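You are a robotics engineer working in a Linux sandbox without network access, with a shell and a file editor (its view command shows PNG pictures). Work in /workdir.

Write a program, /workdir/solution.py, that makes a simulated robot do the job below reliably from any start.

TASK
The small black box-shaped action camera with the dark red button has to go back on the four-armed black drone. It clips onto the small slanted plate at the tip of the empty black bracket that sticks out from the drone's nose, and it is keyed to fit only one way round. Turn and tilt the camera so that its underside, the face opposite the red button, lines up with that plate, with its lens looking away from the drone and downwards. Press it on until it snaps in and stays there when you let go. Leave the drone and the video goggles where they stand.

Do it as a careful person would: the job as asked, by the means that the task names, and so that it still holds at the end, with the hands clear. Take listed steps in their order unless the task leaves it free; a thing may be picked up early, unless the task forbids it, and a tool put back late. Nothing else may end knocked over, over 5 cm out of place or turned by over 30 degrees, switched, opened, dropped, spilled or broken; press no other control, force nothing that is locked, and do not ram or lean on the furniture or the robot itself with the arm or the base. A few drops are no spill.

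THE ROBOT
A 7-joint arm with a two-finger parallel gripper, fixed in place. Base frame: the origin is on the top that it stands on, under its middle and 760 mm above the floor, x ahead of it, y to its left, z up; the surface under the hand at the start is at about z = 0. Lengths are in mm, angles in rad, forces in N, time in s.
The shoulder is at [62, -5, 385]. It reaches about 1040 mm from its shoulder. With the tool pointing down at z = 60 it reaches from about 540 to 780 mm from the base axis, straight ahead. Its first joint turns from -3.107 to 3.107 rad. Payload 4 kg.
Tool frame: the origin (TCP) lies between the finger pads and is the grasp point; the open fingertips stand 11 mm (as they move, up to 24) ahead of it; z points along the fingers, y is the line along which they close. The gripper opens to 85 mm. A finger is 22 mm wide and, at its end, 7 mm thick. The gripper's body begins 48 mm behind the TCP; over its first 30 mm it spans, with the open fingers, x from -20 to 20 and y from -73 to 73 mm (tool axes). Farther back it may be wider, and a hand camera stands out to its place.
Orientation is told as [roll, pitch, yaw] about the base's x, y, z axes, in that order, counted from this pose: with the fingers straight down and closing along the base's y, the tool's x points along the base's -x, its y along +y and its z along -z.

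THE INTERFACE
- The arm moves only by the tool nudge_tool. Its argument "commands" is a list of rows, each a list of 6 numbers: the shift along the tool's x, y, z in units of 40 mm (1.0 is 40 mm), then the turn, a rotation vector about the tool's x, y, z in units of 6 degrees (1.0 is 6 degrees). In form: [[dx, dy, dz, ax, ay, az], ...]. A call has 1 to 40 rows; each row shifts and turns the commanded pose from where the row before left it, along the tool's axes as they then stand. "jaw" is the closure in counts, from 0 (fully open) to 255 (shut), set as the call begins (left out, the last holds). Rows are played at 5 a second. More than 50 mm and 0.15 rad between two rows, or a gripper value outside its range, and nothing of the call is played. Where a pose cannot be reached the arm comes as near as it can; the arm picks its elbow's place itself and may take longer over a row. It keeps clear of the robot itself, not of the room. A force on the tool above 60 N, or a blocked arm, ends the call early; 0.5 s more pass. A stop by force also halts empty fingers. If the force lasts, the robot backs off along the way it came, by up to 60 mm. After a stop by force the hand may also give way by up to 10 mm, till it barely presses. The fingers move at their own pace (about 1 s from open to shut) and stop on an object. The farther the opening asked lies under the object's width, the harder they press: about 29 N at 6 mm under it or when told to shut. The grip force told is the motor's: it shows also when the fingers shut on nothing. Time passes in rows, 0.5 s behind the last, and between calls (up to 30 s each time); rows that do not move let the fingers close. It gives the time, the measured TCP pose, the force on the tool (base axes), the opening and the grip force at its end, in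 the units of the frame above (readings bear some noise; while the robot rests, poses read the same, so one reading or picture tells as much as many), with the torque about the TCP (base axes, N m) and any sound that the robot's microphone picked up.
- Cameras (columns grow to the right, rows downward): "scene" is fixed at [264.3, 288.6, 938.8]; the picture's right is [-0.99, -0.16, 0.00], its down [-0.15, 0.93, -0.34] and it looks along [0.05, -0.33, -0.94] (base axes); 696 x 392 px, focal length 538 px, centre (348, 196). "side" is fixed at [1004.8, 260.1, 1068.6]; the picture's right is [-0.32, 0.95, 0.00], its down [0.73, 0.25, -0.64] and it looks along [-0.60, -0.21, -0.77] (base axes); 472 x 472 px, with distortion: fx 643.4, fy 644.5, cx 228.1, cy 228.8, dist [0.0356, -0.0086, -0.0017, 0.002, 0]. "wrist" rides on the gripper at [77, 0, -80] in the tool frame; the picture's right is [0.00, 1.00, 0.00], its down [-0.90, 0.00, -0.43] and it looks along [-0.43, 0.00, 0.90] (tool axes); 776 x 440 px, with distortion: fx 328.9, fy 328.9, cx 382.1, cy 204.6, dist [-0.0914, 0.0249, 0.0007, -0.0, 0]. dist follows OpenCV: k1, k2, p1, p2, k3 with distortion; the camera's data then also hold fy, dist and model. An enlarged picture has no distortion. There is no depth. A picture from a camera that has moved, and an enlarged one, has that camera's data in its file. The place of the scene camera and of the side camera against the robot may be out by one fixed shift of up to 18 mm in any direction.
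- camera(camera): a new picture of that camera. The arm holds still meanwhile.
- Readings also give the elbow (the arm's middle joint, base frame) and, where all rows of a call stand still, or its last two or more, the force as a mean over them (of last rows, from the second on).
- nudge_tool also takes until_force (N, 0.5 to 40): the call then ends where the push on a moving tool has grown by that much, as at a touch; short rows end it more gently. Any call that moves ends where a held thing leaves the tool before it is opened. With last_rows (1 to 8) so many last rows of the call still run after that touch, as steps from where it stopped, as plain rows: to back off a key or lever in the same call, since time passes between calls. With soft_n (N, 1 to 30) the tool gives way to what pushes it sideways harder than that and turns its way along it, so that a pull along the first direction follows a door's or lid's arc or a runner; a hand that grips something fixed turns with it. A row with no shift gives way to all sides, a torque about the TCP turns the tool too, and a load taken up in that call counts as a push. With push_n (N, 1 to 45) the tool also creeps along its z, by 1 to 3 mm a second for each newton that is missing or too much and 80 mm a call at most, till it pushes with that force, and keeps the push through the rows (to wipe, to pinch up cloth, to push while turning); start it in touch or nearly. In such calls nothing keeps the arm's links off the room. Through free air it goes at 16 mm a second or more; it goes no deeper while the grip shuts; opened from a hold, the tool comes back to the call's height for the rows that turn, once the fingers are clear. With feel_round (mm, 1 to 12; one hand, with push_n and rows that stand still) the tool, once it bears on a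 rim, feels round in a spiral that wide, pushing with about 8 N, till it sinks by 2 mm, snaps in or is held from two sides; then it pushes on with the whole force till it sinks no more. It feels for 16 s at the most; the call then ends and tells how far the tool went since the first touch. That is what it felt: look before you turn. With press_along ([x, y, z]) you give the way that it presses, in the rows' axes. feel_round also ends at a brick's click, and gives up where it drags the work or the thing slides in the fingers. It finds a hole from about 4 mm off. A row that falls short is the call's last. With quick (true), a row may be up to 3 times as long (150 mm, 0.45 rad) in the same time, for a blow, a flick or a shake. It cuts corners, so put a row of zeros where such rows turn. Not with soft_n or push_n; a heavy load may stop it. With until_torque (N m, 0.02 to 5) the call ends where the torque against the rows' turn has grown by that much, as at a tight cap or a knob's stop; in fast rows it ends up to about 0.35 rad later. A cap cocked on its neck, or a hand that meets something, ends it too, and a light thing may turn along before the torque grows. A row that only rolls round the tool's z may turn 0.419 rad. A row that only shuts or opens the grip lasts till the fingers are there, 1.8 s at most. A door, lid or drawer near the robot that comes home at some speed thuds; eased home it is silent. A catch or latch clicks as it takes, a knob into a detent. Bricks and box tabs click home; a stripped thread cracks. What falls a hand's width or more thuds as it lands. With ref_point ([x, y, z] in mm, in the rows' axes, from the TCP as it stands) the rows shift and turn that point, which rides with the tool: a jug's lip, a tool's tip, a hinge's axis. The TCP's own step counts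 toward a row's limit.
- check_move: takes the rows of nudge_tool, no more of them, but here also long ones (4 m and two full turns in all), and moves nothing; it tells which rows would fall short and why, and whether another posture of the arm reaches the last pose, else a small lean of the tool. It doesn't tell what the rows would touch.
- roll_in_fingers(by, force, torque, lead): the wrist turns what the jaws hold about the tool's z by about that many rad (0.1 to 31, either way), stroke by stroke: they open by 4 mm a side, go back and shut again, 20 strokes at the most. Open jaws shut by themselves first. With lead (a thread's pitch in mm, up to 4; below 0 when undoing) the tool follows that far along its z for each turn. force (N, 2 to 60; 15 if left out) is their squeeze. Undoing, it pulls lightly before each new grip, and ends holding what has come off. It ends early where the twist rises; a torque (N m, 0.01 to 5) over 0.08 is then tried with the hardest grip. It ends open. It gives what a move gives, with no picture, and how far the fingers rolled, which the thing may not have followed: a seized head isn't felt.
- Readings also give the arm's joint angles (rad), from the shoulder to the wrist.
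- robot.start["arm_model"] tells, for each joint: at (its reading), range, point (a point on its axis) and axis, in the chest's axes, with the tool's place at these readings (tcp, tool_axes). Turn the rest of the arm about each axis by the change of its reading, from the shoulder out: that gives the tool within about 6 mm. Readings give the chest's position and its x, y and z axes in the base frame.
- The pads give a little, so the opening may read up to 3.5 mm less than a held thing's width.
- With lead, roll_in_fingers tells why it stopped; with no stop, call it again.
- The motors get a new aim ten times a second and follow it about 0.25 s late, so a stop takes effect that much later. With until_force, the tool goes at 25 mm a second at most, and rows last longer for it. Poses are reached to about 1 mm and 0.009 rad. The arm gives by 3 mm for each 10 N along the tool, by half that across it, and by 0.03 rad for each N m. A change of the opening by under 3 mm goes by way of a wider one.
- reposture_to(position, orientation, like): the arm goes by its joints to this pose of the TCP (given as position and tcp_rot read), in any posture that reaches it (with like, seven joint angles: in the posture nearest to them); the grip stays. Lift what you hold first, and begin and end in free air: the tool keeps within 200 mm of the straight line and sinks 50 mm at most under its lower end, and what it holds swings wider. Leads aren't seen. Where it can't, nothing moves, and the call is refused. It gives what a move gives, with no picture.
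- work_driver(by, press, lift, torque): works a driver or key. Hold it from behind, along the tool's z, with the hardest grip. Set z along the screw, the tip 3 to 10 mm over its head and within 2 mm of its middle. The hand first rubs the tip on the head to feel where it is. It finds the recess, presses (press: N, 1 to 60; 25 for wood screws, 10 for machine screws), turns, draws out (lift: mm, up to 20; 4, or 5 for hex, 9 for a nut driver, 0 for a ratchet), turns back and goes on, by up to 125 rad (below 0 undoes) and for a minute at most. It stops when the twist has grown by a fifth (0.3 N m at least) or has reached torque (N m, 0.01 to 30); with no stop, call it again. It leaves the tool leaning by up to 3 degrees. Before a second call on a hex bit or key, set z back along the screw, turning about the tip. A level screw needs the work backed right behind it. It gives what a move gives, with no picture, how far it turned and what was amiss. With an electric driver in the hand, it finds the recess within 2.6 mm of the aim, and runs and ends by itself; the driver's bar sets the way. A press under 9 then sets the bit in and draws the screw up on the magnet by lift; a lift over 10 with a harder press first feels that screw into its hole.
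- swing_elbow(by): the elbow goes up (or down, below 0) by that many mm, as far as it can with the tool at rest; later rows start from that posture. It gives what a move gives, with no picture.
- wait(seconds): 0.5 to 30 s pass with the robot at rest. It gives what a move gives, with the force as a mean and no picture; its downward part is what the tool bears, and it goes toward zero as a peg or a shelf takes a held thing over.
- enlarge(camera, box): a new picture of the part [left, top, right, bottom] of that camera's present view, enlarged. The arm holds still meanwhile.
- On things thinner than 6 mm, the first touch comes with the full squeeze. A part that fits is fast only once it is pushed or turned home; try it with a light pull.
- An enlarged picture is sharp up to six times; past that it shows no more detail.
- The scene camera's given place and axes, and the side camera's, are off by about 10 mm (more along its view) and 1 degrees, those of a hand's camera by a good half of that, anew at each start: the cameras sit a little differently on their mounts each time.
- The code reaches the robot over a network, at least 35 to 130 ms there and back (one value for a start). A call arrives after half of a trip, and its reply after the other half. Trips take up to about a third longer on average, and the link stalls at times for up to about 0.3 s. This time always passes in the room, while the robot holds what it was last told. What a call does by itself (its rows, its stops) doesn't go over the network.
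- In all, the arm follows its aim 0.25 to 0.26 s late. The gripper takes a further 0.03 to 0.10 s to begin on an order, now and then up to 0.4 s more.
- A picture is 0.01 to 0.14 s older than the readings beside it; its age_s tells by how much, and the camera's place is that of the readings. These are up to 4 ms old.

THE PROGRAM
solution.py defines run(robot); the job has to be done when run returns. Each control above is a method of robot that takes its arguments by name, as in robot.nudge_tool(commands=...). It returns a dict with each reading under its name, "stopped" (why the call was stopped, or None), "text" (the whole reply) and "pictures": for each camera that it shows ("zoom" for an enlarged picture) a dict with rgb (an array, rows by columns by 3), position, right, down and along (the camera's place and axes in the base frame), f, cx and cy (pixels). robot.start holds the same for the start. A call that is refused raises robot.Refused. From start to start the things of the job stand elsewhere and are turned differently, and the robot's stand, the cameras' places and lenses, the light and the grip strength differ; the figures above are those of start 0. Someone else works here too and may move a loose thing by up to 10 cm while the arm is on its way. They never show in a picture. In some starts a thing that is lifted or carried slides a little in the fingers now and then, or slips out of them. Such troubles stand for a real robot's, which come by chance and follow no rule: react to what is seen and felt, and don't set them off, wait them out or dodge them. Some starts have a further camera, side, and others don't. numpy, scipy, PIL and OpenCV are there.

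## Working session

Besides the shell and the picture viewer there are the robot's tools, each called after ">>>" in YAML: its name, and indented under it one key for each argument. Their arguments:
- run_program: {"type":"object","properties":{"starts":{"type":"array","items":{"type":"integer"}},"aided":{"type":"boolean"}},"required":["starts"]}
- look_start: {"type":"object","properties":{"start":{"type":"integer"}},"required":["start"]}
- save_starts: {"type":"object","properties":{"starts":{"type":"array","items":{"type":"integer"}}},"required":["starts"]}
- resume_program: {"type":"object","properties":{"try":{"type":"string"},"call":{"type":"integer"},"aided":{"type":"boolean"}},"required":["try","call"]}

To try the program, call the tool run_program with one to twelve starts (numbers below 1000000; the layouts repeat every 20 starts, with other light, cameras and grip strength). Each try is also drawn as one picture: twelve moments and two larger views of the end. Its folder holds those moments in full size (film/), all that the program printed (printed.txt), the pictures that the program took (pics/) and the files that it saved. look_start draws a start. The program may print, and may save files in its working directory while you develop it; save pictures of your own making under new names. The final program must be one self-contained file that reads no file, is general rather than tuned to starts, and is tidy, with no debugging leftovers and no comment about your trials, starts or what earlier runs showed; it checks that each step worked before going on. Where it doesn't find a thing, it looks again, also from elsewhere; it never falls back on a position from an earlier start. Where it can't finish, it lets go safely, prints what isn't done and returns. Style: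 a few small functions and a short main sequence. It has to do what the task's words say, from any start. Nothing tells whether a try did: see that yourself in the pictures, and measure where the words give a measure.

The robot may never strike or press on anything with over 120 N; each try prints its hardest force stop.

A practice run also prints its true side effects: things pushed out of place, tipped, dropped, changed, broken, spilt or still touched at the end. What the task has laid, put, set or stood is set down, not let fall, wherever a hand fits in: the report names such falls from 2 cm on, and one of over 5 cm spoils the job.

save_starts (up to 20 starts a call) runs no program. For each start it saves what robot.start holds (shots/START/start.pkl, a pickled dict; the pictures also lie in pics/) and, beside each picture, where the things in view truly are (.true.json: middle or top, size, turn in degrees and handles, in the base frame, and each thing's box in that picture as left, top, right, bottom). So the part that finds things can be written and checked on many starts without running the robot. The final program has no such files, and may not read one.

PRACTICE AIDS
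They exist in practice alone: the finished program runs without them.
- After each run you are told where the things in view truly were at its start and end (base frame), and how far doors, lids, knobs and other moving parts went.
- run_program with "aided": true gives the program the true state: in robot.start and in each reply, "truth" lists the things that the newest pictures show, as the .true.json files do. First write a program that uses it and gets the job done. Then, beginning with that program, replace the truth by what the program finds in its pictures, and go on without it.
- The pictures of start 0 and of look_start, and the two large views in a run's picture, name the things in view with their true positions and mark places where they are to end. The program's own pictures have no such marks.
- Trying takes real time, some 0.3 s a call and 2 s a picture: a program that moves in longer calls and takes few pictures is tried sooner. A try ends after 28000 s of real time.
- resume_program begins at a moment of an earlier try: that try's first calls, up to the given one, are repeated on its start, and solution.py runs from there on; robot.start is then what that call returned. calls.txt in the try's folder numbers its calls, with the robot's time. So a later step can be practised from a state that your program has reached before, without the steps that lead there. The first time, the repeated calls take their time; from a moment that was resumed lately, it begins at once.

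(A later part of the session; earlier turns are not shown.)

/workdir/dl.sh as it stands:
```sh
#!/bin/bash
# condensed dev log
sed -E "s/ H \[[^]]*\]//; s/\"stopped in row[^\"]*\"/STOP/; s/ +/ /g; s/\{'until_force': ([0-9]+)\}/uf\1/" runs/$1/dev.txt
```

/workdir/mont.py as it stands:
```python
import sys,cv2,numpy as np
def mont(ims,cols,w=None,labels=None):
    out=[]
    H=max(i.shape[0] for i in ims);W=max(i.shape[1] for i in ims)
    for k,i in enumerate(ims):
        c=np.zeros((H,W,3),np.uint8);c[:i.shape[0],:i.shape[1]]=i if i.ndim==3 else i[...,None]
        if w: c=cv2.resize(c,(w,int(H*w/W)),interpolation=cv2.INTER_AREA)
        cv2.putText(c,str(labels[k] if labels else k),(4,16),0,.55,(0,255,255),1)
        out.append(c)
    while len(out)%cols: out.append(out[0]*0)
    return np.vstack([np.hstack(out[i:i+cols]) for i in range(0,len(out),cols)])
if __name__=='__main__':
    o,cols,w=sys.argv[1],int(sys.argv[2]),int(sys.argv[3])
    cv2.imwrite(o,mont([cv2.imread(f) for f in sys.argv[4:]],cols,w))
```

```bash
cd /workdir && for r in 014_start31 014_start37 014_start38 014_start39; do echo == $r; ./dl.sh $r | cut -c1-220; done | head -150
```

```text
== 014_start31
17.4 spot [[340.0, 174.0, 0.0], [576.0, 42.0, 0.0], [844.0, -406.0, 0.0], [404.0, -384.0, 0.0]]
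21.5 fit [3] [342.3 172.1 -10.3 -1. 0.1 0. ] [[98, 100]]
46.4 best [3, 4, 5, 6] [350.1 179. -0.5 0.1 0. 0.8] [[96, 96], [91, 96], [94, 96], [93, 95]]
60.1 spot [[558.0, -108.0, 0.0], [558.0, -274.0, 180.0], [854.0, -76.0, -108.0], [540.0, 34.0, 76.0]]
69.0 best [10] [ 557.3 -105.4 145.6 0. 0. 0.8] [[81, 100]]
83.0 fit [10, 11, 12] [ 556.6 -105.1 143.6 -0.7 0.1 1. ] [[73, 43], [86, 100], [62, 90]]
83.0 best [10, 11, 12] [ 556.8 -113.4 145.5 0.2 0.1 1. ] [[56], [79], [74]]
92.8 fit [13] [349.7 179.1 -0.5 0.1 0. 0.6] [[97, 98]]
94.8 reach [338.7 179. 72.5] [[0.6, 1.1, -0.3]]
97.6 nudge 5 uf8 [338.1, 180.1, 31.5] F [0.3, -0.2, -0.8] w 65.3 []
97.6 reach [338.7 179. 32.5] [[0.6, 1.1, 1.0]]
101.7 best [14] [347.6 178.6 60.9 -0.6 3.2 1. ] [[73, 92]]
101.7 fit [14] [347.6 178.6 61. -0.6 3.2 1. ] [[73, 93]]
101.7 held [-1.4 -0.4 3.4] 30.6 32.4
114.6 fit [15] [ 556.9 -104.4 143.6 -0.7 0.1 0.6] [[84, 72]]
116.9 best [16] [ 557. -51.9 145. 8.1 -122.5 -123.8] [[57, 74]]
116.9 fit [16] [ 556.8 -52. 145. 8.1 -122.5 -123.8] [[80, 93]]
116.9 held [-4.7 3. 10.3] 30.6 32.3
126.4 best [17] [ 554.4 -84.1 143.9 1.4 -126.1 -126.9] [[56, 63]]
126.4 fit [17] [ 554.1 -84.3 143.9 1.3 -126.1 -126.9] [[78, 80]]
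126.4 held [-4.6 3. 10.3] 30.6 32.7
140.3 reach [571.8 -56. 143.9] [[1.7, -0.1, -0.7], [1.0, 0.7, 0.4], [-1.1, -0.6, 0.7], [0.4, 0.4, -0.6]]
142.7 nudge 9 uf8 [572.4, -68.9, 144.7] F [1.3, 5.7, 0.4] w 30.6 ['heard: snap']
151.3 fast True [3.67, 3.57, 2.38, 0.26, -1.14, -2.64] [572.5, -69.0, 144.6]
164.9 fit [18] [ 556.7 -103.5 144.5 0.5 -126.6 -127.2] [[71, 90]]
== 014_start37
25.9 spot [[358.0, 182.0, 0.0], [858.0, -404.0, 0.0], [992.0, -558.0, 0.0], [468.0, -92.0, 0.0]]
29.6 fit [3] [346.8 183.1 -15.2 -0.2 -0.7 -0. ] [[98, 100]]
53.5 best [3, 4, 5, 6] [350.1 178.6 -0.2 0. 0.1 0.3] [[98, 100], [95, 96], [91, 94], [94, 97]]
68.0 spot [[558.0, -108.0, 0.0], [558.0, -274.0, 180.0], [644.0, -180.0, 172.0], [640.0, -204.0, 172.0]]
76.6 best [10] [ 557.3 -105.4 146.2 0. 0. 0.4] [[81, 100]]
89.7 fit [10, 11, 12] [ 557. -105.5 144.4 -0.2 0.6 0.3] [[78, 100], [90, 100], [85, 80]]
89.7 best [10, 11, 12] [ 557.1 -113.7 146.3 0.2 0.6 0.3] [[42], [79], [70]]
99.3 fit [13] [350.6 178.6 -0.1 0. 0.1 0.3] [[86, 96]]
103.7 reach [339.7 178.5 72.9] [[-0.7, 2.2, -2.3], [0.7, -0.3, 1.4], [0.3, -0.2, 0.4]]
106.4 nudge 5 uf8 [339.9, 178.3, 32.1] F [-0.3, 0.1, 0.6] w 65.1 []
106.4 reach [339.7 178.5 32.9] [[-0.2, -0.2, 0.8]]
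110.3 best [14] [347.6 179. 61. -0.2 -0.2 0.2] [[84, 92]]
110.3 fit [14] [347.6 179. 61.1 -0.2 -0.1 0.2] [[87, 87]]
110.3 held [ 0.4 -2.1 -0.4] 30.8 32.0
123.0 fit [15] [ 557.7 -104.7 144.4 -0.2 0.6 0.3] [[85, 72]]
125.2 best [16] [ 555. -51.9 143.2 -1.7 -126.2 -127.5] [[50, 75]]
125.2 fit [16] [ 555.3 -51.2 143.2 -2. -126.3 -127.7] [[72, 93]]
125.2 held [ 0.4 -1.2 -1.4] 30.8 31.7
134.5 best [17] [ 557.6 -83.4 145. -0.7 -125.9 -127. ] [[59, 76]]
134.5 fit [17] [ 557.7 -83.3 145. -0.7 -125.9 -127. ] [[91, 93]]
134.5 held [ 0.1 -1.3 -1.1] 30.8 32.0
143.2 reach [567.7 -59.9 144.5] [[-0.7, -0.2, -0.6]]
145.6 nudge 9 uf8 [567.4, -72.4, 144.5] F [-1.8, 4.8, -2.3] w 30.8 ['heard: snap']
151.0 fast True [2.93, 1.8, -0.88, -3.2] [567.4, -72.4, 144.5]
163.7 fit [18] [ 557.3 -103.7 144.9 -0.6 -126.5 -127.3] [[68, 75]]
== 014_start38
17.2 spot [[356.0, 180.0, 0.0], [872.0, -418.0, 0.0], [478.0, -98.0, 0.0], [594.0, 42.0, 0.0]]
21.0 fit [3] [357.8 180.5 -3.9 -0.6 -0.3 0.2] [[97, 98]]
45.2 best [3, 4, 5, 6] [350.2 178.7 -0.7 -0. 0.1 -0. ] [[98, 98], [92, 98], [87, 94], [97, 89]]
58.9 spot [[556.0, -110.0, 0.0], [558.0, -274.0, 180.0], [538.0, 32.0, 76.0], [682.0, 12.0, -92.0]]
68.1 best [10] [ 558. -105.4 145.8 0. 0. 0.1] [[84, 100]]
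81.9 fit [10, 11, 12] [ 557.4 -105.2 143.7 -0.4 0.1 0.2] [[72, 50], [90, 100], [84, 100]]
81.9 best [10, 11, 12] [ 557.4 -113.5 145.5 0.6 0.1 0.2] [[68], [80], [73]]
91.9 fit [13] [350.3 177.8 -0.6 -0. 0.1 0. ] [[96, 95]]
93.6 reach [339.4 177.8 72.4] [[0.8, 0.4, -0.4]]
96.4 nudge 5 uf8 [339.0, 177.8, 32.6] F [0.3, -0.3, -0.1] w 65.1 []
96.4 reach [339.4 177.8 32.4] [[0.4, 0.0, -0.2]]
100.4 best [14] [351.1 176.9 59.7 0.1 -0. 0.1] [[65, 89]]
100.4 fit [14] [351.2 176.9 59.8 0.1 -0.2 0.1] [[67, 81]]
100.4 held [-0.1 -0.3 -0.1] 30.7 30.4
113.5 fit [15] [ 558.3 -105.1 143.7 -0.4 0.1 0.2] [[82, 81]]
115.7 best [16] [ 559.6 -53.2 143.2 1.6 -126.3 -127.1] [[62, 81]]
115.7 fit [16] [ 559.7 -53.1 143.2 1.6 -126.3 -127.2] [[56, 100]]
115.7 held [2.1 3.8 0.9] 30.7 30.0
124.5 best [17] [ 557.4 -82.6 143. 0.2 -126.5 -127.2] [[58, 78]]
124.5 fit [17] [ 558.1 -82. 143. 0.3 -126.4 -127.2] [[56, 96]]
124.5 held [2.3 3.6 1.3] 30.7 30.2
134.3 reach [566. -54.8 144.3] [[0.2, 0.5, 0.7]]
136.5 nudge 8 uf8 [566.2, -68.3, 144.6] F [1.1, 4.1, 2.2] w 30.7 ['heard: snap']
143.5 fast True [2.2, 1.6, -0.48, -1.87, -3.89] [566.3, -68.2, 144.8]
156.4 fit [18] [ 557.1 -104.2 144. -0.6 126. 128.2] [[67, 100]]
== 014_start39
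17.1 spot [[302.0, 172.0, 0.0], [360.0, -396.0, 0.0], [798.0, -418.0, 0.0], [540.0, 36.0, 0.0]]
21.3 fit [3] [303.2 172.7 -8.3 -0.7 -0.7 0.2] [[98, 100]]
45.7 best [3, 4, 5, 6] [300.3 178.9 -0.3 -0.1 -0.1 -0.1] [[98, 98], [87, 96], [85, 96], [96, 91]]
59.2 spot [[506.0, -106.0, 0.0], [506.0, -276.0, 180.0], [410.0, -200.0, 4.0], [606.0, -178.0, 172.0]]
67.9 best [10] [ 507.8 -105.1 146.2 0. 0. -0. ] [[81, 100]]
81.6 fit [10, 11, 12] [ 507.3 -105.1 143.8 -0.4 0.3 0.1] [[77, 100], [89, 100], [83, 100]]
81.6 best [10, 11, 12] [ 507.3 -113.4 145.6 -0.2 0.3 0.1] [[50], [79], [73]]
91.1 fit [13] [300.4 177.2 -0.2 -0.1 -0.1 -0.1] [[97, 96]]
92.9 reach [289.4 177.3 72.8] [[-0.1, -0.4, 0.3]]
95.7 nudge 5 uf8 [289.5, 177.7, 32.1] F [-0.9, 0.2, -0.2] w 65.0 []
95.7 reach [289.4 177.3 32.8] [[-0.1, 0.4, 0.7]]
99.8 best [14] [299.3 177.4 61.4 0.3 -0.8 -0.1] [[79, 78]]
99.8 fit [14] [299.4 177.4 61.7 0.3 -1.1 -0.1] [[73, 59]]
99.8 held [ 0.7 -1.2 -0.7] 30.6 43.2
112.8 fit [15] [ 508.6 -104.8 143.8 -0.4 0.3 0.1] [[82, 72]]
114.9 best [16] [506.2 -50. 141. 0.9 127.6 126.5] [[60, 77]]
114.9 fit [16] [506.8 -49.5 141. 0.8 127.7 126.6] [[69, 96]]
114.9 held [ 1.2 -0.2 -1.1] 30.6 44.2
124.0 best [17] [ 506.3 -84.2 143.3 -0.9 -127.5 -126.6] [[55, 78]]
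124.0 fit [17] [ 507.6 -83.4 143.2 -0.5 -127.3 -126.4] [[77, 100]]
124.0 held [ 1.7 -0.7 -0.9] 30.6 44.2
133.7 reach [516.5 -59.2 143.6] [[0.1, -0.2, 0.1]]
136.2 nudge 8 uf8 [517.3, -72.5, 144.4] F [-0.2, -0.8, 0.3] w 30.6 ['heard: snap', STOP]
138.9 fast True [-0.71, -3.39] [517.3, -72.5, 144.3]
152.2 fit [18] [ 507.2 -103.8 144.3 0.2 -126.7 -127.8] [[68, 98]]
```

```bash
cd /workdir && ls runs/014_start37 runs/014_start37/film | head -40; cat dev.py
```

```text
runs/014_start37:
calls.txt
dev.txt
film
film.png
log.pkl
pics
printed.txt
solution.py

runs/014_start37/film:
00_0s.png
01_20s.png
02_33s.png
03_45s.png
04_58s.png
05_75s.png
06_88s.png
07_99s.png
08_117s.png
09_135s.png
10_151s.png
11_164s.png
import glob,pickle,numpy as np,cv2,time
np.set_printoptions(precision=1,suppress=True,linewidth=170)
for f in sorted(glob.glob('/workdir/src/*.py')): exec(compile(open(f).read(),f,'exec'))
from mont import mont
def load(run,idx=None):
    L=pickle.load(open(f'/workdir/runs/{run}/log.pkl','rb'));V={}
    for k,(p,t,m,r) in enumerate(L):
        if idx is None or k in idx: v=View(p,t,m);v.last=r;v.name=f'{run} {k}';V[k]=v
    return V
def vec(T): return np.r_[T[:3,3],turn_of(T)]
def bright(v,g=.5): return (255*(v.picture['rgb'][...,::-1]/255.)**g).astype(np.uint8).copy()
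def draw(v,model,pose,g=.6):
    im=bright(v,g)
    for layer in model:
        p,n,e,f=find_edges(v,layer,pose,.8);uv=v.project(place(pose,p))
        ok=f&(np.linalg.norm(uv-e,axis=1)*v.mm_per_pixel(pose[:3,3])<.5)
        for q,o in zip(uv,ok): cv2.circle(im,tuple((q*16).astype(int)),16,(0,255,0) if o else (0,0,255),-1,cv2.LINE_AA,4)
    return im
```

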